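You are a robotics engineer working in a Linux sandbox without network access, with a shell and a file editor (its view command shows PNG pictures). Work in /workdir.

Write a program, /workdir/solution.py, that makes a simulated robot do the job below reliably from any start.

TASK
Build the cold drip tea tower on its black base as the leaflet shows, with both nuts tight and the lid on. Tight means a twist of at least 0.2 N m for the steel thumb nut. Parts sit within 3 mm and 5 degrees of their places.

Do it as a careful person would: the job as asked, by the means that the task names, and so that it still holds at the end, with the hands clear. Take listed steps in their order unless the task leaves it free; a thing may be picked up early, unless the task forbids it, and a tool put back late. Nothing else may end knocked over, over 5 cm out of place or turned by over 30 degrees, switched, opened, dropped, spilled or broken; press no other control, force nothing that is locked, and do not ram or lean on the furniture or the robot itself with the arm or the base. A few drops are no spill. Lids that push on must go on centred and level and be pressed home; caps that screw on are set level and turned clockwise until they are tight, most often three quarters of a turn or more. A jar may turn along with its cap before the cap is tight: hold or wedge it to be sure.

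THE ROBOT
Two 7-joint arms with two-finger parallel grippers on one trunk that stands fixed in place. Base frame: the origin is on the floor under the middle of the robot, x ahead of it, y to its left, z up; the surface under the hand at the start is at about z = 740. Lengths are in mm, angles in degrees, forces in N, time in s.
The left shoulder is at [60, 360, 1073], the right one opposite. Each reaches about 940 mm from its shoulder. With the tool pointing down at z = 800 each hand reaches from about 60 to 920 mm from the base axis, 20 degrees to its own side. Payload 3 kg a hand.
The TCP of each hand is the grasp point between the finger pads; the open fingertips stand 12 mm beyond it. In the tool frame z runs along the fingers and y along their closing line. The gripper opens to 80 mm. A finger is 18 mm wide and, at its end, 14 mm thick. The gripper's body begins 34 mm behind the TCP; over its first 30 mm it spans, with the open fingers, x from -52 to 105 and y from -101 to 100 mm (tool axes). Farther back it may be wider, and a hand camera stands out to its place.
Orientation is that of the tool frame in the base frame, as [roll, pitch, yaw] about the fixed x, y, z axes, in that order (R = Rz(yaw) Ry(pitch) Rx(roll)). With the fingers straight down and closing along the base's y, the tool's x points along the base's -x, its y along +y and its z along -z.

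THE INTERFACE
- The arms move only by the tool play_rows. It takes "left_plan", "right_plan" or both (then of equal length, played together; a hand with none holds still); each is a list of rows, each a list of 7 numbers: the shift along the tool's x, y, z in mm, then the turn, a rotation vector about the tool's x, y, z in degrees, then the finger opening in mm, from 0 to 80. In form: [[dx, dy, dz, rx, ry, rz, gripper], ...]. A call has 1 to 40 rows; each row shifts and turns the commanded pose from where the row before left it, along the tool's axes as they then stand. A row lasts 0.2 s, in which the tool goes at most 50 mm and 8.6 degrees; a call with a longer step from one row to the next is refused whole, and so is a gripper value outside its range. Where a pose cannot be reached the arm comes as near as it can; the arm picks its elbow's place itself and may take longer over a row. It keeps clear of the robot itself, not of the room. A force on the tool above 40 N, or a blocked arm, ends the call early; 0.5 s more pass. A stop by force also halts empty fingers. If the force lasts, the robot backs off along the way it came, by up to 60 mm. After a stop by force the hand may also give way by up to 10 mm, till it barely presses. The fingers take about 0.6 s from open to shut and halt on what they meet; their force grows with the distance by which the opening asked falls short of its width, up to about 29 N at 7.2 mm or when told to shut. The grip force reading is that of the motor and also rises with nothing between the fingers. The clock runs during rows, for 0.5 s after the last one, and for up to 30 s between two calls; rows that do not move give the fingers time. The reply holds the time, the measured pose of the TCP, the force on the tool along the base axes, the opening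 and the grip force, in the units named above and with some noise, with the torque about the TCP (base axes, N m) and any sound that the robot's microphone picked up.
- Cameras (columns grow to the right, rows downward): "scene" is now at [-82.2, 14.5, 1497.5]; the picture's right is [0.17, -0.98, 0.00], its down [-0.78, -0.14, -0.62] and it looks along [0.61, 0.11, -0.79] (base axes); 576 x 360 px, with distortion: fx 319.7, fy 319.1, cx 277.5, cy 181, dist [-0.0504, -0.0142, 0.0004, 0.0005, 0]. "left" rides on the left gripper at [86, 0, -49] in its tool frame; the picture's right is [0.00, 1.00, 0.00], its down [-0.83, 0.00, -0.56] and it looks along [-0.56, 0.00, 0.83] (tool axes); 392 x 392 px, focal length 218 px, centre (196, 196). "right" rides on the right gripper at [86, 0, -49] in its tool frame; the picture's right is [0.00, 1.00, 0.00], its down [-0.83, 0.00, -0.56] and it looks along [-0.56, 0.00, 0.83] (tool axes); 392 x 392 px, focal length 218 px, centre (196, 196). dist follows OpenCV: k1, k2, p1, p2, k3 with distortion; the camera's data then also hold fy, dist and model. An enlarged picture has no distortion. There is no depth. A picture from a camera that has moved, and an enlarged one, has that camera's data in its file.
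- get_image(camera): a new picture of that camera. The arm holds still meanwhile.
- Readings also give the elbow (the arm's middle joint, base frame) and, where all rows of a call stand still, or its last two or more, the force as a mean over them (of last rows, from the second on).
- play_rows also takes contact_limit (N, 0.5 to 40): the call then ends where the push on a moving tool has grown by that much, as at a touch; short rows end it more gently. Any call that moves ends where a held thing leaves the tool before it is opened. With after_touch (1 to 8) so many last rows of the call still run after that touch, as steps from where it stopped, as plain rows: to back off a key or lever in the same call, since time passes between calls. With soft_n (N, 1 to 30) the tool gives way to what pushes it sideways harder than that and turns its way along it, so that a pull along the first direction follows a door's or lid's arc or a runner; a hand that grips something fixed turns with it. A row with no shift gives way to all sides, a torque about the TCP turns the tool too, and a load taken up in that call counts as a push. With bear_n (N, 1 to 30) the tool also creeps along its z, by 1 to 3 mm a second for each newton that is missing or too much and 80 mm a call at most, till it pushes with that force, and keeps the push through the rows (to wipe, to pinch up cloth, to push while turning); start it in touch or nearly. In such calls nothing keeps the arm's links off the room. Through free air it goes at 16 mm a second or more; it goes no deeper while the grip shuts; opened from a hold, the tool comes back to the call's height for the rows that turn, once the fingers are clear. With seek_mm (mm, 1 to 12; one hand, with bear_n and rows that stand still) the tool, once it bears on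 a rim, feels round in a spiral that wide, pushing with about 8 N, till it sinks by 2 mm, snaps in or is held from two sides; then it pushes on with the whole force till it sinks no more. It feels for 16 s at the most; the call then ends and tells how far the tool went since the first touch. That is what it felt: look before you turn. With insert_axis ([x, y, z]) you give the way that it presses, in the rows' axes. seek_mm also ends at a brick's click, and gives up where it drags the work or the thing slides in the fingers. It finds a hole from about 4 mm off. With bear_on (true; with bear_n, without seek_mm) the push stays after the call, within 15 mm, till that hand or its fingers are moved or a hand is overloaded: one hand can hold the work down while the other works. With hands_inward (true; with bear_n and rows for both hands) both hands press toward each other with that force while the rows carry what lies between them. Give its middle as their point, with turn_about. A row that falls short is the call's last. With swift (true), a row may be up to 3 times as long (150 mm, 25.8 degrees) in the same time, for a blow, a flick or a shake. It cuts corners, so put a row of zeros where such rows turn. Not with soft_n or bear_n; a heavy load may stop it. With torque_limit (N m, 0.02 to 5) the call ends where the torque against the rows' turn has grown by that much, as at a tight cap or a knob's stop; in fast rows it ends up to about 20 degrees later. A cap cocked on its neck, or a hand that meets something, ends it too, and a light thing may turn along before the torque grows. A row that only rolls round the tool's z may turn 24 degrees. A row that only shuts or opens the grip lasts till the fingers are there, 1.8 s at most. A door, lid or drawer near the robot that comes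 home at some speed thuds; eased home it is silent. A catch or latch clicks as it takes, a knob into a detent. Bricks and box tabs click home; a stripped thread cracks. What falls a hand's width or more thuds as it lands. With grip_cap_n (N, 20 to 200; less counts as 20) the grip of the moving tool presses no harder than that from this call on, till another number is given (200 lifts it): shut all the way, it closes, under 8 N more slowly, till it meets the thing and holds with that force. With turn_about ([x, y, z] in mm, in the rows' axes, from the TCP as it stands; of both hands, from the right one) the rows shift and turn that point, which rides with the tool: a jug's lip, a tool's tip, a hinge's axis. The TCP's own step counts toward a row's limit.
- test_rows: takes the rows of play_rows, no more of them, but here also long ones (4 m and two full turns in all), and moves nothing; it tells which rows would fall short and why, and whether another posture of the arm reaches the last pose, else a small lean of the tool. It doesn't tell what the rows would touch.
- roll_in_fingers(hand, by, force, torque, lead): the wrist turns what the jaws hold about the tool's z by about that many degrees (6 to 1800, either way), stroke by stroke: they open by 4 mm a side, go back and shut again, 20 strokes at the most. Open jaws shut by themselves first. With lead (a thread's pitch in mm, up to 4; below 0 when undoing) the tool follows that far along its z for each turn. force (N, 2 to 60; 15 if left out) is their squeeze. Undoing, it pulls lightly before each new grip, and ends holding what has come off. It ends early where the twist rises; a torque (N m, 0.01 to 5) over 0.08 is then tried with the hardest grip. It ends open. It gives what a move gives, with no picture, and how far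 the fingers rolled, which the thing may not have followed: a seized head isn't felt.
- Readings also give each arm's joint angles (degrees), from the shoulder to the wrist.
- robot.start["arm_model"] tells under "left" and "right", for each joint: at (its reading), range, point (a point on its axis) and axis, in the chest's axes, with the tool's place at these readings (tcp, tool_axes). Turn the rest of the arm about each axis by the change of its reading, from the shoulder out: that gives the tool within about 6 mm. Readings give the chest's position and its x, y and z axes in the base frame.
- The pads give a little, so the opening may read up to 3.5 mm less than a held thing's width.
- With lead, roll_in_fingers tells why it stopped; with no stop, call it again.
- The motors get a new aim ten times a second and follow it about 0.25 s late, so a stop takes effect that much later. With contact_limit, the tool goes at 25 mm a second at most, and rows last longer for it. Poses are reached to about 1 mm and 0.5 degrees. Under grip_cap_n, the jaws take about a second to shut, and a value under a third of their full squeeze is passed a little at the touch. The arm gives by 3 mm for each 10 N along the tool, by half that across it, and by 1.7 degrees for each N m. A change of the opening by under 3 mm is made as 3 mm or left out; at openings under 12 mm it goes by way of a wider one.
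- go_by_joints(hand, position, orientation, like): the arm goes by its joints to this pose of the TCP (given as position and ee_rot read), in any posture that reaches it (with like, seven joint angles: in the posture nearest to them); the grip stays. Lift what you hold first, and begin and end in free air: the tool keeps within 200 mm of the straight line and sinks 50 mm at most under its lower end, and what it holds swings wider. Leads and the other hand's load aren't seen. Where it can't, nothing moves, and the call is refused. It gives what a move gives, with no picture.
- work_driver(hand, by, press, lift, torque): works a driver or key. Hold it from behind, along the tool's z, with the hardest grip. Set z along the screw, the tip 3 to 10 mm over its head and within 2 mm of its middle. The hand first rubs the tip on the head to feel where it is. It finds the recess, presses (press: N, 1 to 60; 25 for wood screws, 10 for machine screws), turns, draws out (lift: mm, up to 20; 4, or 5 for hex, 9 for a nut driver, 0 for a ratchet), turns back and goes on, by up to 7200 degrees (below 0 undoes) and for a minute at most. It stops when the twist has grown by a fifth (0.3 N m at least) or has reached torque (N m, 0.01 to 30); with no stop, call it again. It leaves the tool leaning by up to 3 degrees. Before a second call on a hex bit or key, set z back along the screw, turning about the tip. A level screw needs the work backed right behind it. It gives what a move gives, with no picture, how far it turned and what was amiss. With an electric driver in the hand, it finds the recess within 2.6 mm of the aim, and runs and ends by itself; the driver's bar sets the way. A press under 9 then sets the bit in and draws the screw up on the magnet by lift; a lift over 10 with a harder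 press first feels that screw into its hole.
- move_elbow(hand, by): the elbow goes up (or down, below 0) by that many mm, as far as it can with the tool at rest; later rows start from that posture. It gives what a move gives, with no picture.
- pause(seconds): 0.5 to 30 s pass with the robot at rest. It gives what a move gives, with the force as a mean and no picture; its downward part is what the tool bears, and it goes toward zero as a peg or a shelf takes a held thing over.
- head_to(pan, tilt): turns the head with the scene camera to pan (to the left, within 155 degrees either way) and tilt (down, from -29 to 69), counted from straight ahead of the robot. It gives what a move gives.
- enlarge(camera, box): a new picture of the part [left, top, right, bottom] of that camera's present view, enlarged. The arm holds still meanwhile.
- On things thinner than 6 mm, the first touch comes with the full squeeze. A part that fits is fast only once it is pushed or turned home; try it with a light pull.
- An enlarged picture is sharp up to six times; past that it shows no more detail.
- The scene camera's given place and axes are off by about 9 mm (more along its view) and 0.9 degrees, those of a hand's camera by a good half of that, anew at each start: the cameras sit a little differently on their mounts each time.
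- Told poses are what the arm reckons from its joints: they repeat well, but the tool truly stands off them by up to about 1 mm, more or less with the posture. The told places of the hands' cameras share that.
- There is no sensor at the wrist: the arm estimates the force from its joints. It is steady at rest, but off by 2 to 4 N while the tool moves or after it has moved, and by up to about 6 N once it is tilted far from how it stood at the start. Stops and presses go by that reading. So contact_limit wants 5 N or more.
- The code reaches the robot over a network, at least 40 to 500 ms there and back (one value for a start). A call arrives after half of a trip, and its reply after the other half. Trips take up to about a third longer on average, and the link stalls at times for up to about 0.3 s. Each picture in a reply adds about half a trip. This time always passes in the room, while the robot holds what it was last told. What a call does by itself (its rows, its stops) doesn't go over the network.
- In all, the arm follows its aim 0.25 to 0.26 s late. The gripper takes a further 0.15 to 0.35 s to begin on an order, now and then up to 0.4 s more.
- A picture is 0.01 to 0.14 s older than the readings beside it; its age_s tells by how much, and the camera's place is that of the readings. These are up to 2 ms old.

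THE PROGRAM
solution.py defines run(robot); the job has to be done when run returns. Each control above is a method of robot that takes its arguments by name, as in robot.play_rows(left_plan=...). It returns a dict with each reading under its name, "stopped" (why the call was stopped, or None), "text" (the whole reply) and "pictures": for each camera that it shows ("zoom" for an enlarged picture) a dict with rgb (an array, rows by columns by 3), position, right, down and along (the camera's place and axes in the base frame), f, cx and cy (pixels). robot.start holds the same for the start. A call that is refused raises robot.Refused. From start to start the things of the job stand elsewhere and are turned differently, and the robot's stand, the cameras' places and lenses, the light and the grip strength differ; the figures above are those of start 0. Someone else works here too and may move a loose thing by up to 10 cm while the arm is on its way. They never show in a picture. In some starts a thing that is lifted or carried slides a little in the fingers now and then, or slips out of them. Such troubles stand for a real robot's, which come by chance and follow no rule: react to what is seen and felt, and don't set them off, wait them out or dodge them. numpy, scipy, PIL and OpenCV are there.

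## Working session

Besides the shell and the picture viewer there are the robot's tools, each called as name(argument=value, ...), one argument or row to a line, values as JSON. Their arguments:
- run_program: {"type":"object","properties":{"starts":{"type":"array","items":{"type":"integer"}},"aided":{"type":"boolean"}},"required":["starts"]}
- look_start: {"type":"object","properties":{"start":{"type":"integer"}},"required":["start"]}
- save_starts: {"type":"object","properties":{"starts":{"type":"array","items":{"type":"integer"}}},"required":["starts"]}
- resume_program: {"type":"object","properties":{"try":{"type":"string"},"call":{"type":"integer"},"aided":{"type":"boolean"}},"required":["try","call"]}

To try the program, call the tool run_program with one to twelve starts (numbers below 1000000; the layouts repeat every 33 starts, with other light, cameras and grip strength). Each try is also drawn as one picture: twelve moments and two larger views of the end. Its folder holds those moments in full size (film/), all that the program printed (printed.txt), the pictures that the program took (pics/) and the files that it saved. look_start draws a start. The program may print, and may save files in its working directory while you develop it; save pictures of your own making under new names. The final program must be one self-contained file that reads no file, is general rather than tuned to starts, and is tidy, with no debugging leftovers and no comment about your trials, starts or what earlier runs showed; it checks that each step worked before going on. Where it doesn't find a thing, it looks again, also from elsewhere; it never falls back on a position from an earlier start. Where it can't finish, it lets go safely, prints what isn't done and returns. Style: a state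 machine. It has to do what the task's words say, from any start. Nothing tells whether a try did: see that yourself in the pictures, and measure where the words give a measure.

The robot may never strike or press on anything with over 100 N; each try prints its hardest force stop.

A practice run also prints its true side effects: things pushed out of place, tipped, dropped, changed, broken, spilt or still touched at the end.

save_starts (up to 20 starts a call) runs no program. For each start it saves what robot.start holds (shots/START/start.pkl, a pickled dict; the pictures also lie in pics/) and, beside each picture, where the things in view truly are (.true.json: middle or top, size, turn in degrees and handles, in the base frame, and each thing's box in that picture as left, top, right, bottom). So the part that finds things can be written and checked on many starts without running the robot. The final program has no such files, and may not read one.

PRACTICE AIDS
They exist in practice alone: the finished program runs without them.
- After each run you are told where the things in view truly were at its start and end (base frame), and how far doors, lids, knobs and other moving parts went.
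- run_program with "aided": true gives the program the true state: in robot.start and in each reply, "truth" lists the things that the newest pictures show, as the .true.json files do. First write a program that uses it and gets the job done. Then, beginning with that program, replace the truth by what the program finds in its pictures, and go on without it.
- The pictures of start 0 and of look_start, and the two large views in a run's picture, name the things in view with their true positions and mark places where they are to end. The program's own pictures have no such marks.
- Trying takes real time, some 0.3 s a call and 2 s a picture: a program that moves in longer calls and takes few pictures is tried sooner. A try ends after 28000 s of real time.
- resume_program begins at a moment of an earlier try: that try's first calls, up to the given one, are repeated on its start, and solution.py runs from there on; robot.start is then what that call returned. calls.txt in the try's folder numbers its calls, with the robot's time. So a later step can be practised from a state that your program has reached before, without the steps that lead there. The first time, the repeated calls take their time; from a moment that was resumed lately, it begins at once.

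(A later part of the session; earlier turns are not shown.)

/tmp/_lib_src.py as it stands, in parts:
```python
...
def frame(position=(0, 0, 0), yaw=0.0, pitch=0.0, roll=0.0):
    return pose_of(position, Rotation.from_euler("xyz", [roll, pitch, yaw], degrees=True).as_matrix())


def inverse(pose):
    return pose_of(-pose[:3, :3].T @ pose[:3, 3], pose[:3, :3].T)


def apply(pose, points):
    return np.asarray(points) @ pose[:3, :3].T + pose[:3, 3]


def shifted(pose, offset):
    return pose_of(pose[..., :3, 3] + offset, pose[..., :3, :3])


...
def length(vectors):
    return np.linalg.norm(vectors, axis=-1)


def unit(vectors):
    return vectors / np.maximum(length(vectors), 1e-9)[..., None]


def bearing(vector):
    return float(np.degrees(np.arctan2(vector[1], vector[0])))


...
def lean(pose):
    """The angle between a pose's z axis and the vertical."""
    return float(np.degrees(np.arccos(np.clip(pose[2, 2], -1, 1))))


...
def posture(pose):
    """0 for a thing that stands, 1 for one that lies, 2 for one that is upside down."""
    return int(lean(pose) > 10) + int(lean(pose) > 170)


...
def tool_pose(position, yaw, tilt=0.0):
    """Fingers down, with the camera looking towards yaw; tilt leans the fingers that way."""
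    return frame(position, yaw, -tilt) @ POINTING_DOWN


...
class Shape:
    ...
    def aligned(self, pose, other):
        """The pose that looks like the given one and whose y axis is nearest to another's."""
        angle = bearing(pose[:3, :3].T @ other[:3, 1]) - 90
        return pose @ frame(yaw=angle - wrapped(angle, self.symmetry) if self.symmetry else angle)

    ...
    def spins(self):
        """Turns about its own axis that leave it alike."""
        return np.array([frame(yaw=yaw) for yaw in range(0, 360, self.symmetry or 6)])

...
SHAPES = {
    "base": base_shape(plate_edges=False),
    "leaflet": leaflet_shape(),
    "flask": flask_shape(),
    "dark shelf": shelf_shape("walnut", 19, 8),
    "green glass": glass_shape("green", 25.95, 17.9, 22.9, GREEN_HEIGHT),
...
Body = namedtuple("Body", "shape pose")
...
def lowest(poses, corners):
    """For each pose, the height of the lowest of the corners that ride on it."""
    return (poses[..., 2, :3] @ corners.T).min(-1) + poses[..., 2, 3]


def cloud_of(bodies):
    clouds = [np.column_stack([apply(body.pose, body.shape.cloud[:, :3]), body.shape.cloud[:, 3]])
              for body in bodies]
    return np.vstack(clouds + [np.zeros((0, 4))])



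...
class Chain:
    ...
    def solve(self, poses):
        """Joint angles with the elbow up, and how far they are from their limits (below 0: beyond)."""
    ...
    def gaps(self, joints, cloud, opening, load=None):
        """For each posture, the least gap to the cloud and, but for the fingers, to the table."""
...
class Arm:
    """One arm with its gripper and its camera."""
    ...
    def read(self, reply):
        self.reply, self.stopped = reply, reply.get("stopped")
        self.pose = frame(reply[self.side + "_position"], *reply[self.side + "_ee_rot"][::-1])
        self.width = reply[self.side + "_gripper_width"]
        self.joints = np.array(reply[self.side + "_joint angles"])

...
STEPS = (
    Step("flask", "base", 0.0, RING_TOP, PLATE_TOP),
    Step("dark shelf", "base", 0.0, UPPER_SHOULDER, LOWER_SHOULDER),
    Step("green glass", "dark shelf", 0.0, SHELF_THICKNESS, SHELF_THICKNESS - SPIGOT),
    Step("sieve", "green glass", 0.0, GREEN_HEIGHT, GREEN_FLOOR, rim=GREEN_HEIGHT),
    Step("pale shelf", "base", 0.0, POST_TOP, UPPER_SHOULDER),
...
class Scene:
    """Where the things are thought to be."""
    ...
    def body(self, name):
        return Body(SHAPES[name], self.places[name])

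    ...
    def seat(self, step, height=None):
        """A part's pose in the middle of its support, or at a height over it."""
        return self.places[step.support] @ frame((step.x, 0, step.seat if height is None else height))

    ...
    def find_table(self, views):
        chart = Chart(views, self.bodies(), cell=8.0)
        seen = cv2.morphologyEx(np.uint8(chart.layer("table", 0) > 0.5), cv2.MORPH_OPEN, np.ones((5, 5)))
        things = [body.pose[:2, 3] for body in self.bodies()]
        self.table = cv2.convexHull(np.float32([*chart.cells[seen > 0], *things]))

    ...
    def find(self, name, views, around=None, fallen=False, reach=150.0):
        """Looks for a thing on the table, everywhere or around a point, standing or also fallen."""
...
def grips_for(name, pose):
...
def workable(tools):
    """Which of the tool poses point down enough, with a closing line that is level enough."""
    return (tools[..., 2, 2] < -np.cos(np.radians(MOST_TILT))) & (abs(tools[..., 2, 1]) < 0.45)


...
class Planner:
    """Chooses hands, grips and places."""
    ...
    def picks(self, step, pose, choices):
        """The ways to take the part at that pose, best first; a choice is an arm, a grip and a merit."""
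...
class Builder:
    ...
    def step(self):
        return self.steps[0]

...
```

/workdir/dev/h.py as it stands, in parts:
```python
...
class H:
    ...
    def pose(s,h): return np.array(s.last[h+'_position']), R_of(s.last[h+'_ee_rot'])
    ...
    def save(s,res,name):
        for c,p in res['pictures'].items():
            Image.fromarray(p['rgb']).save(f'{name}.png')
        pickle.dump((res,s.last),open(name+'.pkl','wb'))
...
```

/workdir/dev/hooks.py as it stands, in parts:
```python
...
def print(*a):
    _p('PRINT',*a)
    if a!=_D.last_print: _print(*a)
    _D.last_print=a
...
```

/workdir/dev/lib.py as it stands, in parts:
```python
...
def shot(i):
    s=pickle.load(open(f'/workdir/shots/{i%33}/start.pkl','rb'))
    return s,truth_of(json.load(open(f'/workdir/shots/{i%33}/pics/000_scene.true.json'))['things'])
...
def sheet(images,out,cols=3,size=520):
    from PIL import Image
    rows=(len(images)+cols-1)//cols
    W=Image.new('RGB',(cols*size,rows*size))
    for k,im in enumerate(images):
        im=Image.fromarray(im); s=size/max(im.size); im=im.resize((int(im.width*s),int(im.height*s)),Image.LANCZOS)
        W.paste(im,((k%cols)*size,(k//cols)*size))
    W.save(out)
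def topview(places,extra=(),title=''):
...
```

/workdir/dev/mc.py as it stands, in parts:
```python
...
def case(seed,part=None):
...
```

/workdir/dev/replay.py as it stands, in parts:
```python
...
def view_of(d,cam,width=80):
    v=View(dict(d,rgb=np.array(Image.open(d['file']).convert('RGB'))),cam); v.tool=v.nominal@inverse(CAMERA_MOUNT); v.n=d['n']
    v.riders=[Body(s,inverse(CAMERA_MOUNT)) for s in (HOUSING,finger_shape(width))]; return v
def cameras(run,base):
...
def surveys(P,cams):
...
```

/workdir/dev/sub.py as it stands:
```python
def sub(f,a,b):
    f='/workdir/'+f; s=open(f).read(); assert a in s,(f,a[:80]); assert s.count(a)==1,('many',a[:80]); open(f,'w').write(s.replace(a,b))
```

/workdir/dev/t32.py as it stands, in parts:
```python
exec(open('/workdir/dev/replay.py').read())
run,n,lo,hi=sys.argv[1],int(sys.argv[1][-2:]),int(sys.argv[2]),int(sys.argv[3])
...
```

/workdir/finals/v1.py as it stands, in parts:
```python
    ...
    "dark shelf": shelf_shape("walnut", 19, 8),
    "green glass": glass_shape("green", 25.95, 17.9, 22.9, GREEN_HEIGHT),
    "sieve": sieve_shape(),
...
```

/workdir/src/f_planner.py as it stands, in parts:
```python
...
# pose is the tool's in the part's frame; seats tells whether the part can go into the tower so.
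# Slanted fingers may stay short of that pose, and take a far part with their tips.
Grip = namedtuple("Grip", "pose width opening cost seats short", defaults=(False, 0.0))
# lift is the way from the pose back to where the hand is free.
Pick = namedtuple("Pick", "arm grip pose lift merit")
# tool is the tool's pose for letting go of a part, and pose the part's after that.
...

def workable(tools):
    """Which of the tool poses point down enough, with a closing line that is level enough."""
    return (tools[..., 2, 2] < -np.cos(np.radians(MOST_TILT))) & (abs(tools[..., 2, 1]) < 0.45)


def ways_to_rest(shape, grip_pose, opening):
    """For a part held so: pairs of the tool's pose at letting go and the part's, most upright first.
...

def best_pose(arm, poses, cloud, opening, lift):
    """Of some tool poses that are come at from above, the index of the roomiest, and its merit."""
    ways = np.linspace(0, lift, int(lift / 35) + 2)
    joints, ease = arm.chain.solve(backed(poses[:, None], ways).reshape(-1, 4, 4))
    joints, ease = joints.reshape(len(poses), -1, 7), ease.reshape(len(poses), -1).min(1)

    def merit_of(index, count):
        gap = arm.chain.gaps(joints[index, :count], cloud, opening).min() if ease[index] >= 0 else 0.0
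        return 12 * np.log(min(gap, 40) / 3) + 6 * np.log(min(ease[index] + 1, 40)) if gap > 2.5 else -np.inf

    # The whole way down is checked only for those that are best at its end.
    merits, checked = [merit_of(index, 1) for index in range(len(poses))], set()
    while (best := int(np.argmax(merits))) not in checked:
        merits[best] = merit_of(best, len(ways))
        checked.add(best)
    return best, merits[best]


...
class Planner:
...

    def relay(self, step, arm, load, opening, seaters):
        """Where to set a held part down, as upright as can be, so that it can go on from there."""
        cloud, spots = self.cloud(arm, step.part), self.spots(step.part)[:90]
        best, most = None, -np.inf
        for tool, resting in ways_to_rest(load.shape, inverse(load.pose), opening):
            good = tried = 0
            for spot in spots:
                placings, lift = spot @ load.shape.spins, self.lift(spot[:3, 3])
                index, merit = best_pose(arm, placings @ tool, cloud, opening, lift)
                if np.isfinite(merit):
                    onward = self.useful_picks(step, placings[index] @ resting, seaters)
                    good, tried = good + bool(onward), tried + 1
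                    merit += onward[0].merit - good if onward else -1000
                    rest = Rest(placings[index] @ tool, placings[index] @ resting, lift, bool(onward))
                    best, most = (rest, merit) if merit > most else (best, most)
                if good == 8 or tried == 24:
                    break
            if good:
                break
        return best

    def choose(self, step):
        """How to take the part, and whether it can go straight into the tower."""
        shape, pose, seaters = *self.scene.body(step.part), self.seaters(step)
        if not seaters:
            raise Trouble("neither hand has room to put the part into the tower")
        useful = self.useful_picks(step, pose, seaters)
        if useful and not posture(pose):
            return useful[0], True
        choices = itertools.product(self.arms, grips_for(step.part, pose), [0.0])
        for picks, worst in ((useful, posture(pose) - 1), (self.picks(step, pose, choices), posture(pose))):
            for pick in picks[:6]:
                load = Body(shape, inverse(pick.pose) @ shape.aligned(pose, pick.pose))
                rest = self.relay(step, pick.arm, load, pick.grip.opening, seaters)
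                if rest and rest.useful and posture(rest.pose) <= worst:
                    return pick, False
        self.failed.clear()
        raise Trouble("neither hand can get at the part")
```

View /workdir/v/a.png

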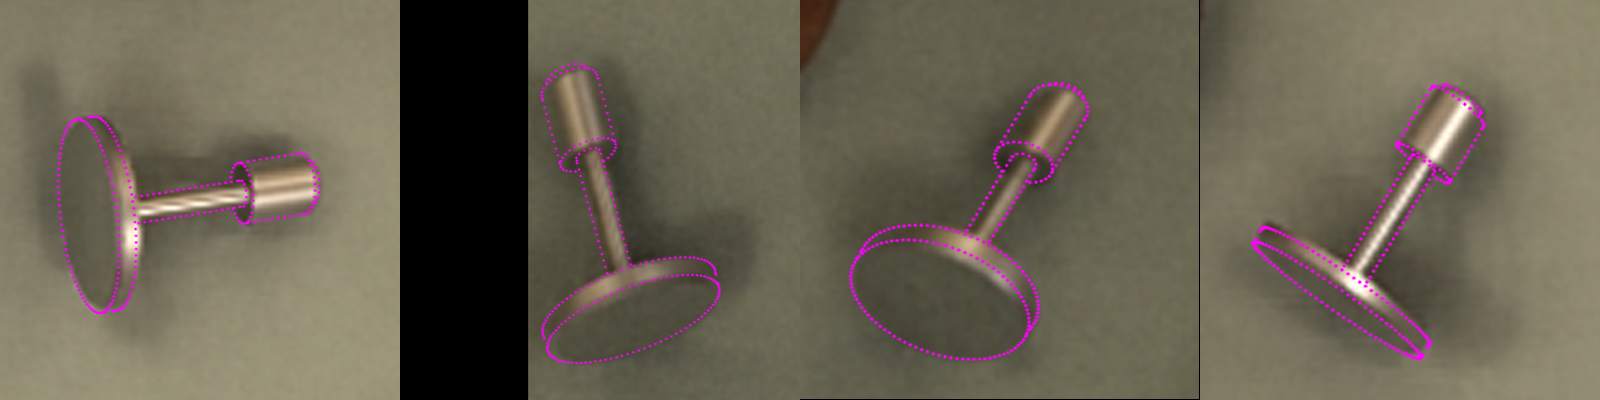

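```bash
cd /workdir && export OMP_NUM_THREADS=1 && cat > dev/t33.py <<'E'
exec(open('/workdir/dev/replay.py').read())
class R: pass
for run,k,name,at in (('022_start81',2,'green glass',(866,-39)),('022_start72',0,'flask',(907,-70))):
    n=int(run[-2:]); s,T=shot(n); P,cams=cameras(run,T['base']); G=surveys(P,cams)[-4:]
    V=[view_of(d,cams[g[0]]) for g in G for d in g[2]]
    sc=Scene(); sc.places=dict(T)
    for st in STEPS[:k]: sc.places[st.part]=sc.seat(st); sc.built.append(st.part)
    del sc.places[name]; sc.disturbed=True; sc.find_table(V)
    print(sc.find(name,V,fallen=True)); pose=sc.places[name]; print(apply(pose,SHAPES[name].middle),lean(pose),'axis',bearing(pose[:3,2]))
    pickle.dump((sc.places,sc.built,sc.table),open(f'/tmp/case{n}.pkl','wb'))
    r=R(); r.start=s; arms=[Arm(r,'left'),Arm(r,'right')]; pl=Planner(sc,arms); st=STEPS[k]
    for arm in arms:
        print(arm.side,'r',length((apply(pose,SHAPES[name].middle)-arm.chain.shoulder)[:2]),bearing(pose[:3,3]-arm.chain.shoulder))
        for g in grips_for(name,pose):
            tools=pose@SHAPES[name].spins@g.pose; tools=shifted(tools,-g.short*unit(tools[:,:3,2]*[1,1,0])); tools=tools[workable(tools)]
            if not len(tools): continue
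            j,e=arm.chain.solve(tools)
            if e.max()>=0:
                ok=e>=0; gs={nm:round(arm.chain.gaps(j[ok],cloud_of([sc.body(nm)]),g.opening).max()) for nm in sc.places if nm!=name}
                print('  ',round(180-lean(tools[e.argmax()])),g.short,round(e.max()),{a:b for a,b in gs.items() if b<20})
    print([(p.arm.side,round(p.merit)) for p in pl.picks(st,pose,list(itertools.product(arms,grips_for(name,pose),[0.0])))])
    from PIL import Image; Image.fromarray(topview(sc.places)).save(f'/workdir/v/case{n}.png')
E
python3 dev/t33.py
```

```text
left 6 0.42 [481.07 -97.99 740.  ] [ 0.64 -2.43  9.16]
right 6 0.37 [481.78 -99.75 740.  ] [ 6.59 -1.53 -3.7 ]
True
[866.44 -38.95 769.41] 69.90608151070445 axis 49.20429099061461
left r 899.4727098229268 -28.55966264449804
right r 867.8808714029674 20.578770853497634
   38 0.0 18 {'base': -30}
   38 0.0 18 {'base': -5, 'flask': 19, 'blue glass': 19, 'dark shelf': 19, 'pale shelf': 19, 'sieve': 19, 'lid': 19, 'first nut': 19, 'second nut': 19, 'leaflet': 19}
   45 0.0 21 {'base': -27, 'flask': 3, 'blue glass': 3, 'dark shelf': -9, 'pale shelf': 3, 'sieve': 3, 'lid': 3, 'first nut': 3, 'second nut': 3, 'leaflet': 3}
   42 0.0 22 {'base': 2, 'flask': 2, 'blue glass': 2, 'dark shelf': 2, 'pale shelf': 2, 'sieve': 2, 'lid': 2, 'first nut': 2, 'second nut': 2, 'leaflet': 2}
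   46 0.0 21 {'base': -13, 'flask': -13, 'blue glass': -13, 'dark shelf': -13, 'pale shelf': -13, 'sieve': -13, 'lid': -13, 'first nut': -13, 'second nut': -13, 'leaflet': -13}
   45 6 23 {'base': -13, 'flask': -13, 'blue glass': -13, 'dark shelf': -13, 'pale shelf': -13, 'sieve': -13, 'lid': -13, 'first nut': -13, 'second nut': -13, 'leaflet': -13}
   45 12 25 {'base': -13, 'flask': -13, 'blue glass': -13, 'dark shelf': -13, 'pale shelf': -13, 'sieve': -13, 'lid': -13, 'first nut': -13, 'second nut': -13, 'leaflet': -13}
   45 17 26 {'base': -13, 'flask': -13, 'blue glass': -13, 'dark shelf': -13, 'pale shelf': -13, 'sieve': -13, 'lid': -13, 'first nut': -13, 'second nut': -13, 'leaflet': -13}
   50 0.0 20 {'base': -24, 'flask': -24, 'blue glass': -24, 'dark shelf': -24, 'pale shelf': -24, 'sieve': -24, 'lid': -24, 'first nut': -24, 'second nut': -24, 'leaflet': -24}
[]
left 6 0.32 [446.26 106.41 740.  ] [ 7.15  0.34 -7.67]
right 6 0.22 [447.57 105.22 740.  ] [0.72 2.69 7.49]
True
[906.9  -70.54 768.42] 89.9970392829887 axis -68.0379763105927
left r 950.0722041314821 -25.602915114955536
right r 895.1684651945642 20.97956738899388
[]
```

```bash
cd /workdir && export OMP_NUM_THREADS=1 && cp -r src /tmp/src_v1 && python3 - <<'E'
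exec(open('/workdir/dev/sub.py').read())
f='src/f_planner.py'
sub(f,'''# Slanted fingers may stay short of that pose, and take a far part with their tips.
Grip = namedtuple("Grip", "pose width opening cost seats short", defaults=(False, 0.0))
''','''# Slanted fingers may stay short of that pose, and take a far part with their tips.
# A rough grip is not square to the part, which may turn as the fingers shut.
Grip = namedtuple("Grip", "pose width opening cost seats short rough", defaults=(False, 0.0, False))
''')
sub(f,'''def workable(tools):''','''def rough_grips(name, pose):
    """Grips from any side on a part that lies; they only serve to bring it to a better spot."""
    shape, grips = SHAPES[name], []
    middle = apply(pose, shape.middle)
    for yaw, tilt in itertools.product(range(0, 360, 15), (0, -25, 25, 45)) if posture(pose) == 1 else ():
        tool = inverse(pose) @ tool_pose(middle, yaw, tilt)
        local = apply(inverse(tool), shape.corners)
        low, high = local[:, 1].min(), local[:, 1].max()
        if high - low < 75:
            tool = tool @ frame((0, (low + high) / 2, 0))
            grips += [Grip(tool, high - low, min(80, high - low + 14), abs(tilt) / 6 + short, False, short, True)
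                      for short in (0, 12)[:1 + (tilt == 45)]]
    return grips


def workable(tools):''')
sub(f,'''    def relay(self, step, arm, load, opening, seaters):
        """Where to set a held part down, as upright as can be, so that it can go on from there."""
        cloud, spots = self.cloud(arm, step.part), self.spots(step.part)[:90]
        best, most = None, -np.inf
        for tool, resting in ways_to_rest(load.shape, inverse(load.pose), opening):
''','''    def relay(self, step, pick, load, seaters):
        """Where to set a held part down, as upright as can be, so that it can go on from there."""
        arm, opening, spots = pick.arm, pick.grip.opening, self.spots(step.part)[:90]
        cloud, best, most = self.cloud(arm, step.part), None, -np.inf
        ways = ways_to_rest(load.shape, inverse(load.pose), opening)
        for tool, resting in [way_back(pick, load)] if pick.grip.rough else ways:
''')
sub(f,'''def best_pose(''','''def way_back(pick, load):
    """The way to rest in which a part lies as it did before it was picked."""
    pose = pick.pose @ load.pose
    back = inverse(frame((*apply(pose, load.shape.middle)[:2], lowest(pose, load.shape.corners))))
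    return back @ pick.pose, back @ pose


def best_pose(''')
sub(f,'''        choices = itertools.product(self.arms, grips_for(step.part, pose), [0.0])
        for picks, worst in ((useful, posture(pose) - 1), (self.picks(step, pose, choices), posture(pose))):
            for pick in picks[:6]:
                load = Body(shape, inverse(pick.pose) @ shape.aligned(pose, pick.pose))
                rest = self.relay(step, pick.arm, load, pick.grip.opening, seaters)
                if rest and rest.useful and posture(rest.pose) <= worst:
                    return pick, False
''','''        for grips in (None, grips_for, rough_grips):
            choices = grips and itertools.product(self.arms, grips(step.part, pose), [0.0])
            for pick in (self.picks(step, pose, choices) if grips else useful)[:6]:
                load = Body(shape, inverse(pick.pose) @ shape.aligned(pose, pick.pose))
                rest = self.relay(step, pick, load, seaters)
                if rest and rest.useful and posture(rest.pose) < posture(pose) + bool(grips):
                    return pick, False
''')
E
cat > dev/mc3.py <<'E'
"""mc3.py part seeds: reruns the failures of /tmp/mc/a_*"""
exec(open('/workdir/dev/mc.py').read().split("if __name__")[0])
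for part in sys.argv[1:]:
  for line in open(f'/tmp/mc/a_{part}.txt'):
    if 'FAIL' not in line: continue
    seed=int(line.split()[0]); pl,st,ang,rad=case(seed,part); t=time.time()
    try:
        pick,_=pl.choose(st); pose=pl.scene.places[part]
        out=f'ok w{pick.grip.width:.0f} tilt {180-lean(pick.pose):.0f} skew {np.degrees(np.arcsin(abs(pick.pose[:3,1]@pose[:3,2]))):.0f} merit {pick.merit:.0f}'
    except Trouble as e:
        out='FAIL'; from PIL import Image; Image.fromarray(topview(pl.scene.places,[pl.scene.body(part)],str(seed))).save(f'/workdir/v/mc_{part[:3]}{seed}.png')
    print(seed,part,f'lean {ang:.0f} r{rad:.0f} {time.time()-t:.0f}s',out,flush=True)
E
rm -f v/mc_*.png; (timeout 500 python3 dev/mc3.py sieve > /tmp/mc/b1.txt 2>&1 &  timeout 500 python3 dev/mc3.py "first nut" flask "green glass" lid > /tmp/mc/b2.txt 2>&1; wait); cat /tmp/mc/b1.txt /tmp/mc/b2.txt
```

```text
0 sieve lean 106 r395 7s ok w56 tilt 6 skew 37 merit 47
2 sieve lean 106 r503 5s FAIL
8 sieve lean 106 r332 6s ok w63 tilt 17 skew 58 merit 24
10 sieve lean 106 r426 7s ok w42 tilt 25 skew 0 merit 13
12 sieve lean 106 r647 5s ok w61 tilt 35 skew 48 merit 31
15 sieve lean 106 r494 9s ok w63 tilt 20 skew 60 merit 31
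22 sieve lean 106 r504 6s ok w63 tilt 0 skew 68 merit 52
26 sieve lean 106 r602 6s ok w64 tilt 29 skew 67 merit 34
35 sieve lean 106 r472 6s ok w62 tilt 12 skew 52 merit 46
40 sieve lean 106 r420 6s ok w63 tilt 23 skew 73 merit 45
45 sieve lean 106 r613 9s ok w63 tilt 19 skew 74 merit 25
53 sieve lean 106 r550 8s ok w63 tilt 41 skew 63 merit 35
55 sieve lean 106 r542 6s ok w63 tilt 6 skew 74 merit 44
68 sieve lean 106 r365 6s ok w56 tilt 25 skew 37 merit 36
69 sieve lean 106 r436 8s ok w61 tilt 30 skew 49 merit 29
72 sieve lean 106 r539 6s ok w64 tilt 0 skew 66 merit 39
73 sieve lean 106 r386 8s ok w63 tilt 23 skew 69 merit 40
76 sieve lean 106 r432 3s FAIL
78 sieve lean 106 r620 6s ok w64 tilt 40 skew 68 merit 44
79 sieve lean 106 r442 20s FAIL
15 first nut lean 47 r500 7s ok w27 tilt 25 skew 25 merit 29
23 first nut lean 47 r372 4s FAIL
25 first nut lean 90 r418 7s ok w22 tilt 25 skew 70 merit 35
34 first nut lean 47 r577 6s ok w25 tilt 22 skew 47 merit 33
41 first nut lean 90 r528 7s ok w17 tilt 25 skew 86 merit 22
5 flask lean 180 r944 2s FAIL
6 flask lean 180 r946 2s FAIL
21 flask lean 90 r947 1s FAIL
36 flask lean 90 r852 2s FAIL
4 green glass lean 180 r923 2s FAIL
14 green glass lean 180 r932 2s FAIL
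29 green glass lean 180 r852 3s FAIL
34 lid lean 137 r567 11s ok w48 tilt 12 skew 43 merit 34
```

```bash
cd /workdir && export OMP_NUM_THREADS=1 && python3 - <<'E'
exec(open('/workdir/dev/lib.py').read())
from PIL import Image
fs=['sie2','sie76','sie79','fir23','fla36','gre29']
sheet([np.array(Image.open(f'v/mc_{f}.png')) for f in fs],'v/a.png',3,600)
E
cat > dev/t34.py <<'E'
exec(open('/workdir/dev/lib.py').read())
class R: pass
for n,k in ((81,2),(72,0)):
    s,T=shot(n); sc=Scene(); sc.places,sc.built,sc.table=pickle.load(open(f'/tmp/case{n}.pkl','rb'))
    r=R(); r.start=s; arms=[Arm(r,'left'),Arm(r,'right')]; pl=Planner(sc,arms); st=STEPS[k]; pose=sc.places[st.part]
    try:
        pick,_=pl.choose(st); print(n,f'ok w{pick.grip.width:.0f} short {pick.grip.short} tilt {180-lean(pick.pose):.0f} skew {np.degrees(np.arcsin(abs(pick.pose[:3,1]@pose[:3,2]))):.0f} merit {pick.merit:.0f}')
    except Trouble as e: print(n,e)
E
python3 dev/t34.py
```

```text
81 ok w71 short 0 tilt 41 skew 24 merit 15
72 ok w72 short 12 tilt 40 skew 82 merit 20
```

View /workdir/v/a.png

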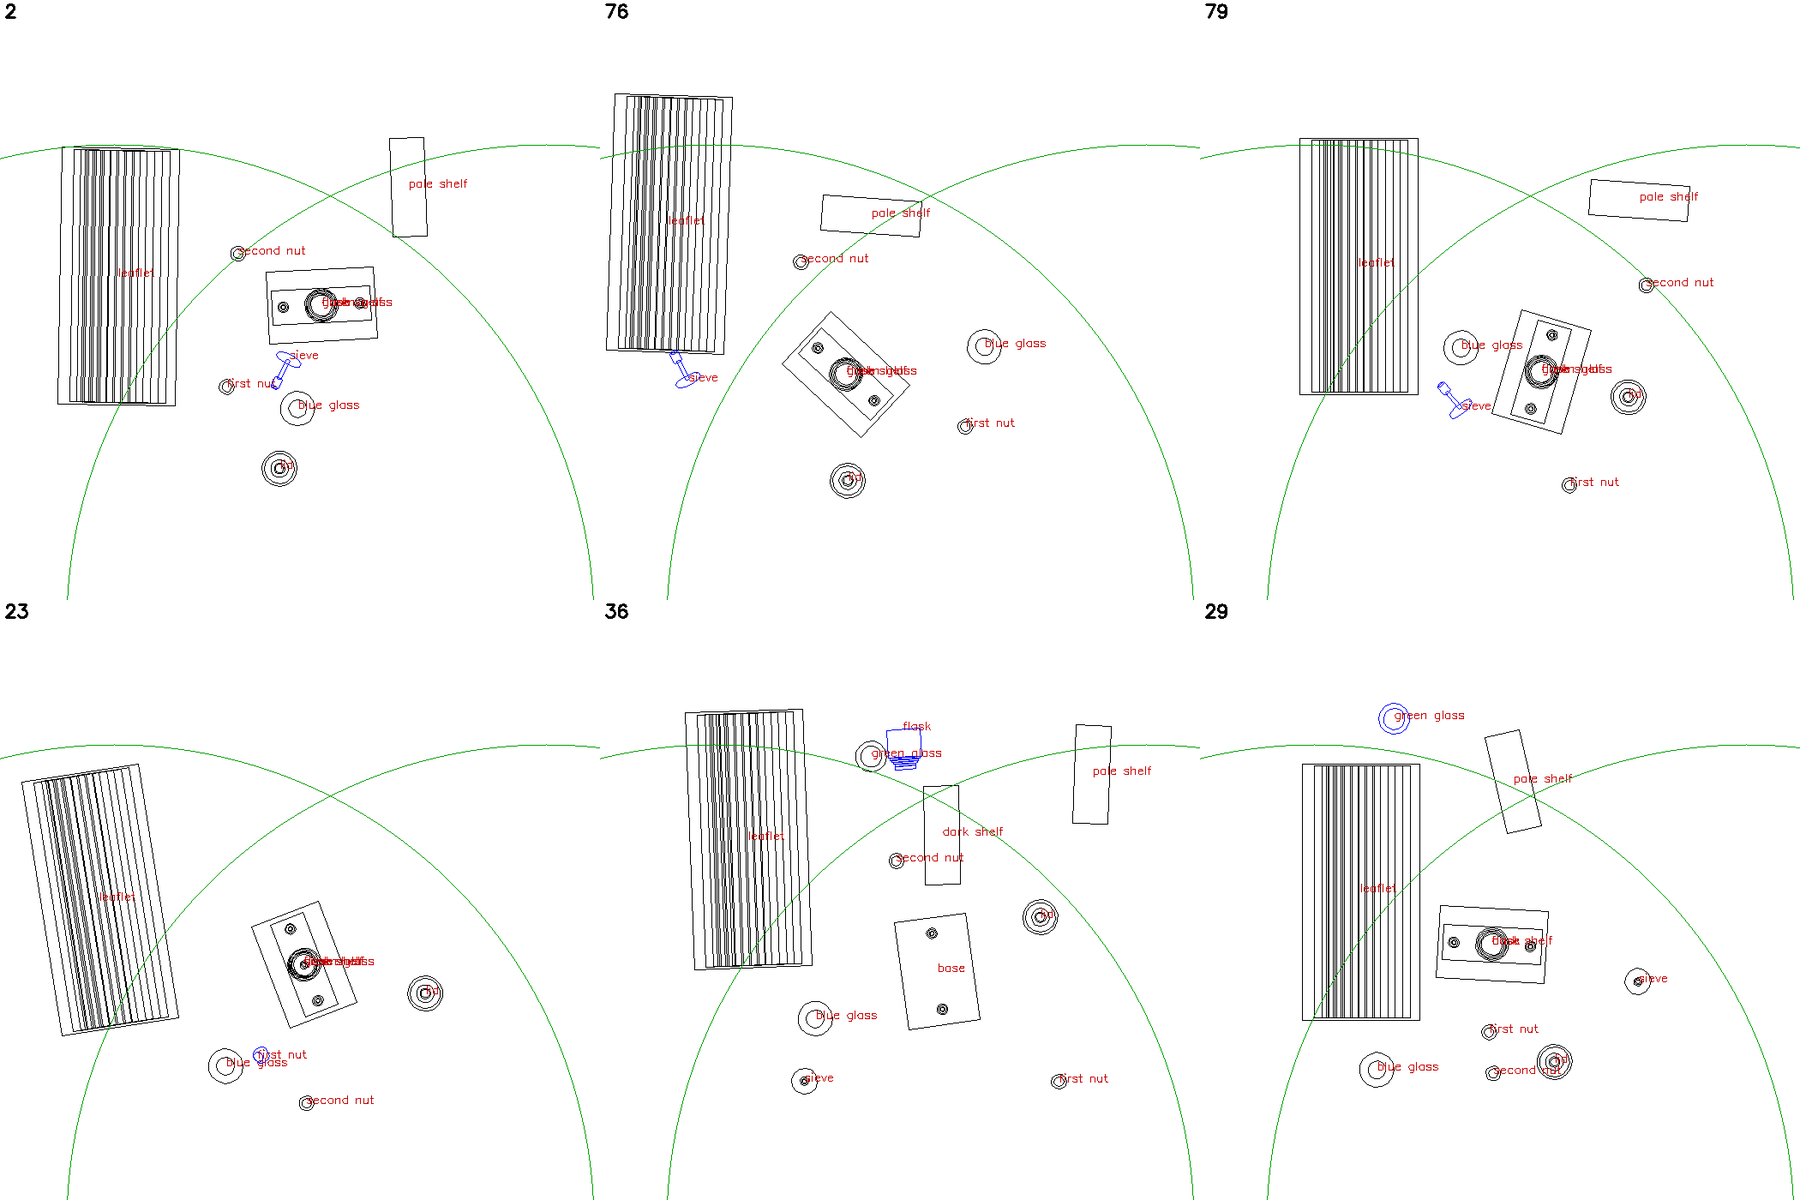

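```bash
cd /workdir && for f in runs/*/log.txt; do n=$(grep -E "accept (find|inspect)\S* (sieve|first nut|second nut|lid) .*lean (10[0-9]|4[0-9]|9[0-9]|8[0-9]|13[0-9]|18[0-9])\." $f | wc -l); [ $n -gt 0 ] && echo "$f $n $(ls $(dirname $f)/d*survey.pkl 2>/dev/null | wc -l)"; done; grep -hE "accept inspect (sieve|first nut|second nut) " runs/01[5-9]*/log.txt runs/02*/log.txt | grep -vE "lean 0\." | sed -E 's/.*inspect (.*) (True|False) q (\[[^]]*\]) col ([-0-9.]*).*lean ([0-9]*).*/\1 \2 \3 \4 \5/' | sort | uniq | head -70
```

```text
runs/014_start33/log.txt 7 8
runs/014_start34/log.txt 7 10
runs/016_start37/log.txt 9 4
runs/016_start40/log.txt 17 10
runs/020_start51/log.txt 32 22
runs/021_start70/log.txt 8 4
first nut True [0.86 0.68 0.48 0.45] 0.86 180
first nut True [0.86 0.75 0.55 0.52] 0.86 180
first nut True [0.87 0.69 0.58 0.46] 0.85 180
first nut True [0.87 0.72 0.45 0.44] 0.86 180
first nut True [0.88 0.7  0.5  0.49] 0.85 180
first nut True [0.88 0.76 0.52 0.5 ] 0.86 180
first nut True [0.89 0.73 0.54 0.45] 0.86 180
first nut True [0.9  0.71 0.52 0.48] 0.85 180
second nut True [0.69 0.28 0.28 0.22] 0.19 90
second nut True [0.78 0.64] 0.00 90
second nut True [0.8  0.58] 0.00 90
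second nut True [0.85 0.47] 0.00 90
second nut True [0.87 0.78] 0.00 90
sieve False [0.38 0.31 0.28] 0.08 106
sieve False [0.38 0.31] 0.09 106
sieve False [0.42 0.4  0.3 ] 0.08 106
sieve False [0.43 0.35 0.31] 0.09 106
sieve False [0.44 0.28] 0.09 106
sieve True [0.66 0.29 0.27] 0.31 106
sieve True [0.67 0.66 0.23 0.21] 0.26 106
sieve True [0.68 0.27 0.17] 0.30 106
sieve True [0.69 0.67 0.31 0.13] 0.40 106
sieve True [0.7  0.68 0.35 0.27] 0.30 106
sieve True [0.7  0.69 0.26 0.22] 0.21 106
sieve True [0.7  0.7  0.3  0.25] 0.28 106
sieve True [0.71 0.27 0.18] 0.31 106
sieve True [0.72 0.31 0.2 ] 0.30 106
sieve True [0.74 0.71 0.28 0.22] 0.22 106
sieve True [0.75 0.29 0.22] 0.29 106
sieve True [0.97 0.25 0.18] 0.44 106
```

```bash
cd /workdir && for r in 014_start33 014_start34 016_start37 016_start40 020_start51 021_start70; do echo "== $r $(ls runs/$r/d*survey.pkl | xargs -n1 basename | tr '\n' ' ')"; grep -E "PRINT|accept (find|inspect)\S* (sieve|first nut|second nut|lid) " runs/$r/log.txt | cut -c1-215 | awk 'NR>4' | head -16; done 2>&1 | cut -c1-230 | head -100
```

```text
== 014_start33 d010_survey.pkl d055_survey.pkl d058_survey.pkl d061_survey.pkl d064_survey.pkl d067_survey.pkl d070_survey.pkl d073_survey.pkl 
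[ 429.8 c222] PRINT lift, sieve: the part has left the fingers
[ 447.1 c238]   accept find sieve True q [0.58 0.34 0.28 0.25] col 0.17 [251.7  149.56 761.15] yaw -34.67 lean 106.00 moved  | truth-est [ 0.07 -1.3  -0.21] yaw -118.0 tilt 109
[ 447.1 c238] PRINT choose, sieve: neither hand can get at the part
[ 476.3 c255]   accept find sieve True q [0.53 0.37 0.26 0.23] col 0.16 [251.87 149.62 761.07] yaw -33.74 lean 106.00 moved  | truth-est [ 0.15 -1.   -0.13] yaw -118.0 tilt 109
[ 476.3 c255] PRINT choose, sieve: neither hand can get at the part
[ 506.6 c272]   accept find sieve True q [0.48 0.28 0.25 0.25] col 0.16 [251.35 149.49 761.45] yaw -33.92 lean 106.00 moved  | truth-est [ 0.62 -0.94 -0.51] yaw -118.0 tilt 109
[ 506.6 c272] PRINT choose, sieve: neither hand can get at the part
[ 537.0 c289]   accept find sieve True q [0.49 0.36 0.27 0.27] col 0.17 [251.2  150.11 762.17] yaw -35.22 lean 106.00 moved  | truth-est [ 0.41 -2.08 -1.23] yaw -118.0 tilt 109
[ 537.0 c289] PRINT choose, sieve: neither hand can get at the part
[ 566.6 c306]   accept find sieve True q [0.49 0.34 0.27 0.27] col 0.16 [251.1  149.22 761.8 ] yaw -35.89 lean 106.00 moved  | truth-est [ 0.32 -1.45 -0.86] yaw -118.0 tilt 109
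[ 566.6 c306] PRINT choose, sieve: neither hand can get at the part
[ 597.3 c323]   accept find sieve True q [0.58 0.32 0.29 0.29] col 0.17 [251.97 149.81 761.1 ] yaw -33.51 lean 106.00 moved  | truth-est [ 0.12 -1.1  -0.16] yaw -118.0 tilt 109
[ 597.3 c323] PRINT choose, sieve: neither hand can get at the part
[ 630.0 c340]   accept find sieve True q [0.56 0.35 0.27 0.26] col 0.15 [251.23 149.1  761.14] yaw -34.15 lean 106.00 moved  | truth-est [ 0.68 -0.64 -0.2 ] yaw -118.0 tilt 109
[ 630.0 c340] PRINT choose, sieve: neither hand can get at the part
[ 644.8 c342] PRINT Not done; these are not in the tower: sieve, pale shelf, first nut, second nut, blue glass, lid.
== 014_start34 d010_survey.pkl d030_survey.pkl d098_survey.pkl d135_survey.pkl d138_survey.pkl d141_survey.pkl d144_survey.pkl d147_survey.pkl d150_survey.pkl d153_survey.pkl 
[ 198.2 c118] PRINT set_down, dark shelf: the part has left the fingers
[ 439.4 c255]   accept inspect sieve True q [0.91 0.27 0.22] col 0.87 [ 401.79 -182.8   739.06] yaw 0.00 lean 0.04 moved [ 0.21  0.   -0.97] | truth-est [-0.78 -0.2   1.14] yaw -70.0 tilt 0
[ 482.9 c281]   accept find_in_tower sieve True q [0.91] col 0.00 [548.9   49.25 862.9 ] yaw -2.88 lean 0.02 moved [-1.26 -0.57  0.22] | truth-est [ 0.1  -0.26  0.3 ] yaw -37.0 tilt 0
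[ 514.9 c300] PRINT set_down, pale shelf: the left arm was stopped (out of reach)
[ 520.8 c303] PRINT set_down, pale shelf: the left arm was stopped (out of reach)
[ 524.3 c305] PRINT set_down, pale shelf: the left arm was stopped (out of reach)
[ 571.9 c332] PRINT carry, pale shelf: the part has left the fingers
[ 672.0 c391]   accept inspect first nut True q [0.88 0.46 0.22 0.1 ] col 0.99 [585.25 179.49 739.82] yaw -4.67 lean 0.00 moved [ 0.01 -0.19  0.37] | truth-est [-0.25  0.51  0.18] yaw 160.0 tilt 0
[ 741.0 c423]   accept inspect first nut True q [0.91 0.52 0.36 0.27] col 0.99 [ 559.26 -105.34  740.34] yaw -49.69 lean 0.00 moved [ 0.13 -0.15  0.28] | truth-est [-0.26  0.34 -0.34] yaw 55.0 tilt 0
[1036.8 c452]   accept find_in_tower first nut True q [0.98] col 0.98 [485.01  51.9  949.08] yaw 7.22 lean 1.17 moved [-0.87 -0.07 -0.92] | truth-est [-0.11  0.98  0.92] yaw -8.0 tilt 0
[1052.3 c458]   accept inspect second nut True q [0.85 0.46 0.35 0.32] col 0.97 [720.66 -62.07 740.64] yaw 0.13 lean 0.00 moved [0.03 0.35 0.41] | truth-est [ 0.34  0.07 -0.64] yaw -105.0 tilt 0
[1076.5 c469] PRINT lift, second nut: the part has left the fingers
[1091.0 c485]   accept find second nut True q [0.95 0.86 0.45 0.35] col 0.00 [975.34  42.17 752.49] yaw -104.79 lean 90.00 moved  | truth-est [-154.36 -161.41   -1.49] yaw -25.0 tilt 47
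[1091.0 c485] PRINT choose, second nut: neither hand can get at the part
[1114.8 c502]   accept find second nut True q [0.91 0.83 0.48 0.48] col 0.00 [974.79  40.87 752.5 ] yaw -103.82 lean 90.00 moved  | truth-est [-153.84 -160.11   -1.51] yaw -25.0 tilt 47
[1114.8 c502] PRINT choose, second nut: neither hand can get at the part
== 016_start37 d010_survey.pkl d018_survey.pkl d104_survey.pkl d136_survey.pkl 
[ 135.2 c87] PRINT INJECTED DROP flask tilt -5
[ 140.1 c90] PRINT carry, flask: the part has left the fingers
[ 218.7 c135]   accept find sieve False q [0.4  0.4  0.34 0.3 ] col 0.02 [ 644.26 -113.98  762.1 ] yaw -125.09 lean 106.00 moved [-10.62 -80.27  21.32] | truth-est [-4.17 58.33 14.83] yaw 118.0 tilt 0
[ 639.1 c362]   accept inspect sieve True q [0.91 0.32 0.31] col 0.86 [655.88 -32.72 739.63] yaw -0.00 lean 0.04 moved [ 0.26 -0.14 -1.54] | truth-est [ 0.13 -0.3   0.57] yaw 118.0 tilt 0
[ 656.5 c372] PRINT INJECTED DROP sieve tilt 4
[ 661.4 c375] PRINT carry, sieve: the part has left the fingers
[ 676.3 c390]   accept find sieve True q [0.74 0.73 0.73 0.32] col 0.91 [616.14 -31.85 740.61] yaw 0.00 lean 0.00 moved  | truth-est [ 0.86 -0.15 -0.41] yaw 119.0 tilt 0
[ 698.7 c399]   accept inspect sieve True q [0.88 0.29 0.23] col 0.86 [616.72 -31.11 739.63] yaw -0.00 lean 0.03 moved [ 0.21  0.01 -0.86] | truth-est [ 0.29 -0.9   0.57] yaw 119.0 tilt 0
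[ 745.5 c425]   accept find_in_tower sieve True q [0.89] col 0.00 [457.25 154.54 862.85] yaw 154.63 lean 0.02 moved [ 0.07 -0.73  0.25] | truth-est [ 0.75 -0.53  0.35] yaw 135.0 tilt 0
[ 835.9 c481]   accept inspect first nut True q [0.98 0.49 0.49 0.32] col 0.92 [760.74  28.97 740.78] yaw -0.15 lean 0.00 moved [-0.3  -0.17  0.56] | truth-est [ 0.26  0.03 -0.78] yaw 15.0 tilt 0
[ 852.5 c490] PRINT INJECTED DROP first tilt 17
[ 857.8 c493] PRINT carry, first nut: the part has left the fingers
[ 880.8 c512]   accept find first nut True q [0.65 0.65 0.59 0.53] col 0.90 [501.42  30.89 739.45] yaw -10.98 lean 0.00 moved  
[ 904.6 c521]   accept inspect first nut True q [0.88 0.7  0.5  0.49] col 0.85 [501.43  33.1  755.92] yaw 171.38 lean 180.00 moved [-0.04  0.87 16.59] 
[ 925.2 c532]   accept inspect first nut True q [1.   0.91 0.56 0.52] col 1.00 [502.82  34.26 739.68] yaw -8.68 lean 0.00 moved [  0.14   0.2  -16.26] 
[ 942.5 c543]   accept inspect first nut True q [0.86 0.68 0.48 0.45] col 0.86 [501.22  33.17 756.05] yaw 169.66 lean 180.00 moved [-0.16  0.77 16.59] 
== 016_start40 d010_survey.pkl d019_survey.pkl d049_survey.pkl d111_survey.pkl d118_survey.pkl d125_survey.pkl d132_survey.pkl d139_survey.pkl d151_survey.pkl d155_survey.pkl 
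[ 124.5 c84] PRINT INJECTED DROP flask tilt -4
[ 128.0 c87] PRINT set_down, flask: the part is not seen in the fingers
[ 134.8 c89] PRINT set_down, flask: the part has left the fingers
[ 326.1 c197] PRINT INJECTED DROP green tilt 14
[ 330.4 c200] PRINT carry, green glass: the part has left the fingers
[ 482.1 c285]   accept inspect sieve True q [0.88 0.24 0.23] col 0.84 [419.94  42.78 740.14] yaw 0.00 lean 0.03 moved [ 0.13 -0.25 -0.56] | truth-est [-0.92  0.21  0.06] yaw -28.0 tilt 0
[ 529.0 c313]   accept find_in_tower sieve True q [0.95] col 0.00 [435.85 239.53 863.52] yaw 10.16 lean 0.03 moved [ 0.41 -0.62  0.19] | truth-est [ 1.13  0.47 -0.32] yaw 119.0 tilt 0
[ 608.7 c365]   accept inspect first nut True q [0.98 0.39 0.38 0.35] col 0.95 [513.83 126.72 739.93] yaw 9.23 lean 0.00 moved [0.08 0.03 0.63] | truth-est [1.17 0.28 0.07] yaw -96.0 tilt 0
[ 813.7 c395]   accept find_in_tower first nut True q [0.96] col 0.00 [371.28 229.38 951.06] yaw 0.19 lean 0.00 moved [-0.73  0.23  1.06] | truth-est [ 0.72  0.62 -1.06] yaw -75.0 tilt 0
[ 831.4 c407]   accept inspect second nut True q [0.99 0.47 0.46 0.34] col 0.95 [722.04 219.98 740.86] yaw -12.87 lean 0.00 moved [-0.32  0.1   0.71] | truth-est [ 0.96  0.02 -0.86] yaw -88.0 tilt 0
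[ 847.1 c416] PRINT INJECTED DROP second tilt 10
[ 851.3 c419] PRINT carry, second nut: the part has left the fingers
[ 872.3 c438]   accept find second nut True q [0.57 0.5  0.5  0.46] col 0.03 [570.18 239.19 752.58] yaw 17.31 lean 90.00 moved  | truth-est [ 0.54  0.9  -0.58] yaw 105.0 tilt 90
[ 890.1 c442]   accept find second nut True q [0.98 0.83 0.82 0.74] col 0.00 [519.98 232.49 752.61] yaw -167.68 lean 90.00 moved [-50.2   -6.7    0.03] | truth-est [35.19  3.85 -0.61] yaw 105.0 tilt 90
[ 890.1 c443]   accept inspect second nut True q [0.8  0.58] col 0.00 [514.95 244.97 753.05] yaw 12.19 lean 90.00 moved [-1.88 -1.46  0.43] | truth-est [40.22 -8.64 -1.05] yaw 105.0 tilt 90
[ 890.1 c443] PRINT choose, second nut: neither hand can get at the part
== 020_start51 d010_survey.pkl d045_survey.pkl d058_survey.pkl d064_survey.pkl d069_survey.pkl d075_survey.pkl d078_survey.pkl d087_survey.pkl d093_survey.pkl d099_survey.pkl d105_survey.pkl d108_survey.pkl d117_survey.pkl d123_su
[ 326.5 c186] PRINT lift, sieve: the part has left the fingers
[ 381.6 c230]   accept find sieve True q [0.47 0.44 0.43 0.25] col 0.23 [775.21 150.82 761.91] yaw 124.04 lean 106.00 moved  | truth-est [-0.7   2.12  0.03] yaw -141.0 tilt 106
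[ 414.7 c239]   accept inspect sieve True q [0.97 0.25 0.18] col 0.44 [775.9  151.52 761.88] yaw 124.04 lean 106.00 moved [ 0.69  0.7  -0.03] | truth-est [-1.3   1.48  0.06] yaw -141.0 tilt 106
[ 464.1 c260]   accept inspect sieve True q [0.66 0.29 0.27] col 0.31 [615.36 -82.44 762.02] yaw 48.00 lean 106.01 moved [ 1.84  1.99 -0.13] | truth-est [ 0.93  0.22 -0.07] yaw 142.0 tilt 106
[ 476.4 c265]   accept inspect sieve False q [0.38 0.31] col 0.09 [602.88 -91.15 762.14] yaw 48.32 lean 106.00 moved [-12.48  -8.71   0.12] | truth-est [13.53  8.83 -0.2 ] yaw 142.0 tilt 106
[ 480.8 c267]   accept find sieve False q [0.41 0.41 0.41 0.41] col 0.27 [606.52 -98.46 740.  ] yaw 0.00 lean 0.00 moved  | truth-est [ -8.52  -4.54 -14.8 ] yaw 142.0 tilt 106
[ 480.8 c267] PRINT look_around, sieve: the part is not where it was
[ 536.3 c310]   accept find sieve False q [0.29 0.22 0.22 0.18] col 0.13 [601.68 -91.82 740.05] yaw -0.00 lean 0.00 moved  | truth-est [ -3.68 -11.18 -14.85] yaw 142.0 tilt 106
[ 536.3 c310]   accept find_in_tower sieve False q [0.17] col 0.00 [562.96  63.81 863.11] yaw -3.37 lean 0.01 moved  | truth-est [  35.05 -166.81 -137.91] yaw 142.0 tilt 106
[ 578.9 c331]   accept find sieve False q [0.25 0.25 0.23 0.22] col 0.13 [601.23 -91.35 740.15] yaw -0.00 lean 0.00 moved  | truth-est [ -3.23 -11.65 -14.95] yaw 142.0 tilt 106
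[ 578.9 c331]   accept find_in_tower sieve False q [0.23] col 0.00 [562.73  65.1  862.75] yaw -3.35 lean 0.01 moved  | truth-est [  35.28 -168.1  -137.55] yaw 142.0 tilt 106
[ 622.8 c351]   accept find sieve False q [0.3  0.29 0.29 0.29] col 0.00 [ 954.66 -290.3   761.77] yaw 113.13 lean 106.00 moved  | truth-est [-367.54  212.76    0.17] yaw 142.0 tilt 106
[ 622.8 c351]   accept find_in_tower sieve False q [0.21] col 0.00 [562.79  65.08 862.7 ] yaw -3.39 lean 0.01 moved  | truth-est [  35.22 -168.08 -137.5 ] yaw 142.0 tilt 106
[ 676.5 c374]   accept find sieve False q [0.3  0.29 0.29 0.25] col 0.00 [ 954.66 -290.3   761.77] yaw 113.13 lean 106.00 moved  | truth-est [-367.54  212.76    0.17] yaw 142.0 tilt 106
[ 676.5 c374]   accept find_in_tower sieve False q [0.12] col 0.00 [561.46  65.4  863.01] yaw -3.37 lean 0.01 moved  | truth-est [  36.55 -168.41 -137.81] yaw 142.0 tilt 106
[ 676.5 c374] PRINT survey, sieve: the sieve is not seen
== 021_start70 d010_survey.pkl d031_survey.pkl d059_survey.pkl d071_survey.pkl 
[ 291.2 c158] PRINT lift, dark shelf: the part has left the fingers
[ 572.9 c309]   accept inspect sieve True q [0.9  0.9  0.32 0.31] col 0.87 [656.64 -33.86 739.72] yaw -0.00 lean 0.04 moved [ 1.5   0.5  -1.87] | truth-est [-0.62  0.86  0.48] yaw 118.0 tilt 0
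[ 578.8 c313]   accept inspect sieve True q [0.9  0.9  0.32 0.32] col 0.92 [657.03 -33.64 739.67] yaw 0.00 lean 0.06 moved [ 0.39  0.22 -0.04] | truth-est [-1.01  0.64  0.53] yaw 118.0 tilt 0
[ 590.3 c320] PRINT lift, sieve: the part has left the fingers
[ 636.7 c360]   accept find sieve True q [0.51 0.51 0.31 0.29] col 0.26 [660.47 -83.75 762.38] yaw 96.42 lean 106.00 moved  | truth-est [ 1.43  1.26 -0.44] yaw -146.0 tilt 106
[ 683.6 c371]   accept inspect sieve True q [0.74 0.71 0.28 0.22] col 0.22 [661.5  -82.73 762.14] yaw 96.42 lean 106.02 moved [ 1.03  1.02 -0.24] | truth-est [ 0.41  0.24 -0.19] yaw -146.0 tilt 106
[ 689.7 c375]   accept inspect sieve True q [0.7  0.69 0.26 0.22] col 0.21 [661.82 -83.18 761.6 ] yaw 96.42 lean 106.02 moved [ 0.32 -0.45 -0.54] | truth-est [0.11 0.69 0.35] yaw -146.0 tilt 106
[ 737.1 c395]   accept inspect sieve True q [0.7  0.68 0.35 0.27] col 0.30 [609.53  54.95 761.92] yaw 132.00 lean 106.01 moved [-1.94 -0.62 -0.23] | truth-est [-0.47  1.25  0.02] yaw -115.0 tilt 106
[ 750.0 c400]   accept inspect sieve True q [0.67 0.66 0.23 0.21] col 0.26 [609.63  55.22 761.31] yaw 132.00 lean 106.02 moved [ 0.09  0.27 -0.61] | truth-est [-0.48  1.05  0.64] yaw -115.0 tilt 106
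[ 770.7 c409] PRINT set_down, sieve: the part has left the fingers
[ 815.7 c448]   accept find sieve True q [0.54 0.54 0.3  0.28] col 0.26 [618.1    3.26 762.56] yaw -148.55 lean 106.00 moved  | truth-est [ 0.29  0.3  -0.63] yaw -36.0 tilt 106
[ 848.0 c452]   accept inspect sieve True q [0.7  0.7  0.3  0.25] col 0.28 [618.97   3.32 762.39] yaw -148.55 lean 106.02 moved [ 0.87  0.06 -0.18] | truth-est [-0.52  0.14 -0.44] yaw -36.0 tilt 106
[ 860.9 c457]   accept inspect sieve True q [0.69 0.67 0.31 0.13] col 0.40 [619.1    3.55 761.32] yaw -148.55 lean 106.03 moved [ 0.13  0.23 -1.06] | truth-est [-0.64 -0.1   0.63] yaw -36.0 tilt 106
[ 928.3 c485]   accept inspect sieve True q [0.8  0.23 0.2  0.19] col 0.89 [574.32 -28.5  739.22] yaw -156.00 lean 0.03 moved [14.32  6.5  -0.78] | truth-est [-0.31  0.49  0.98] yaw 58.0 tilt 0
```

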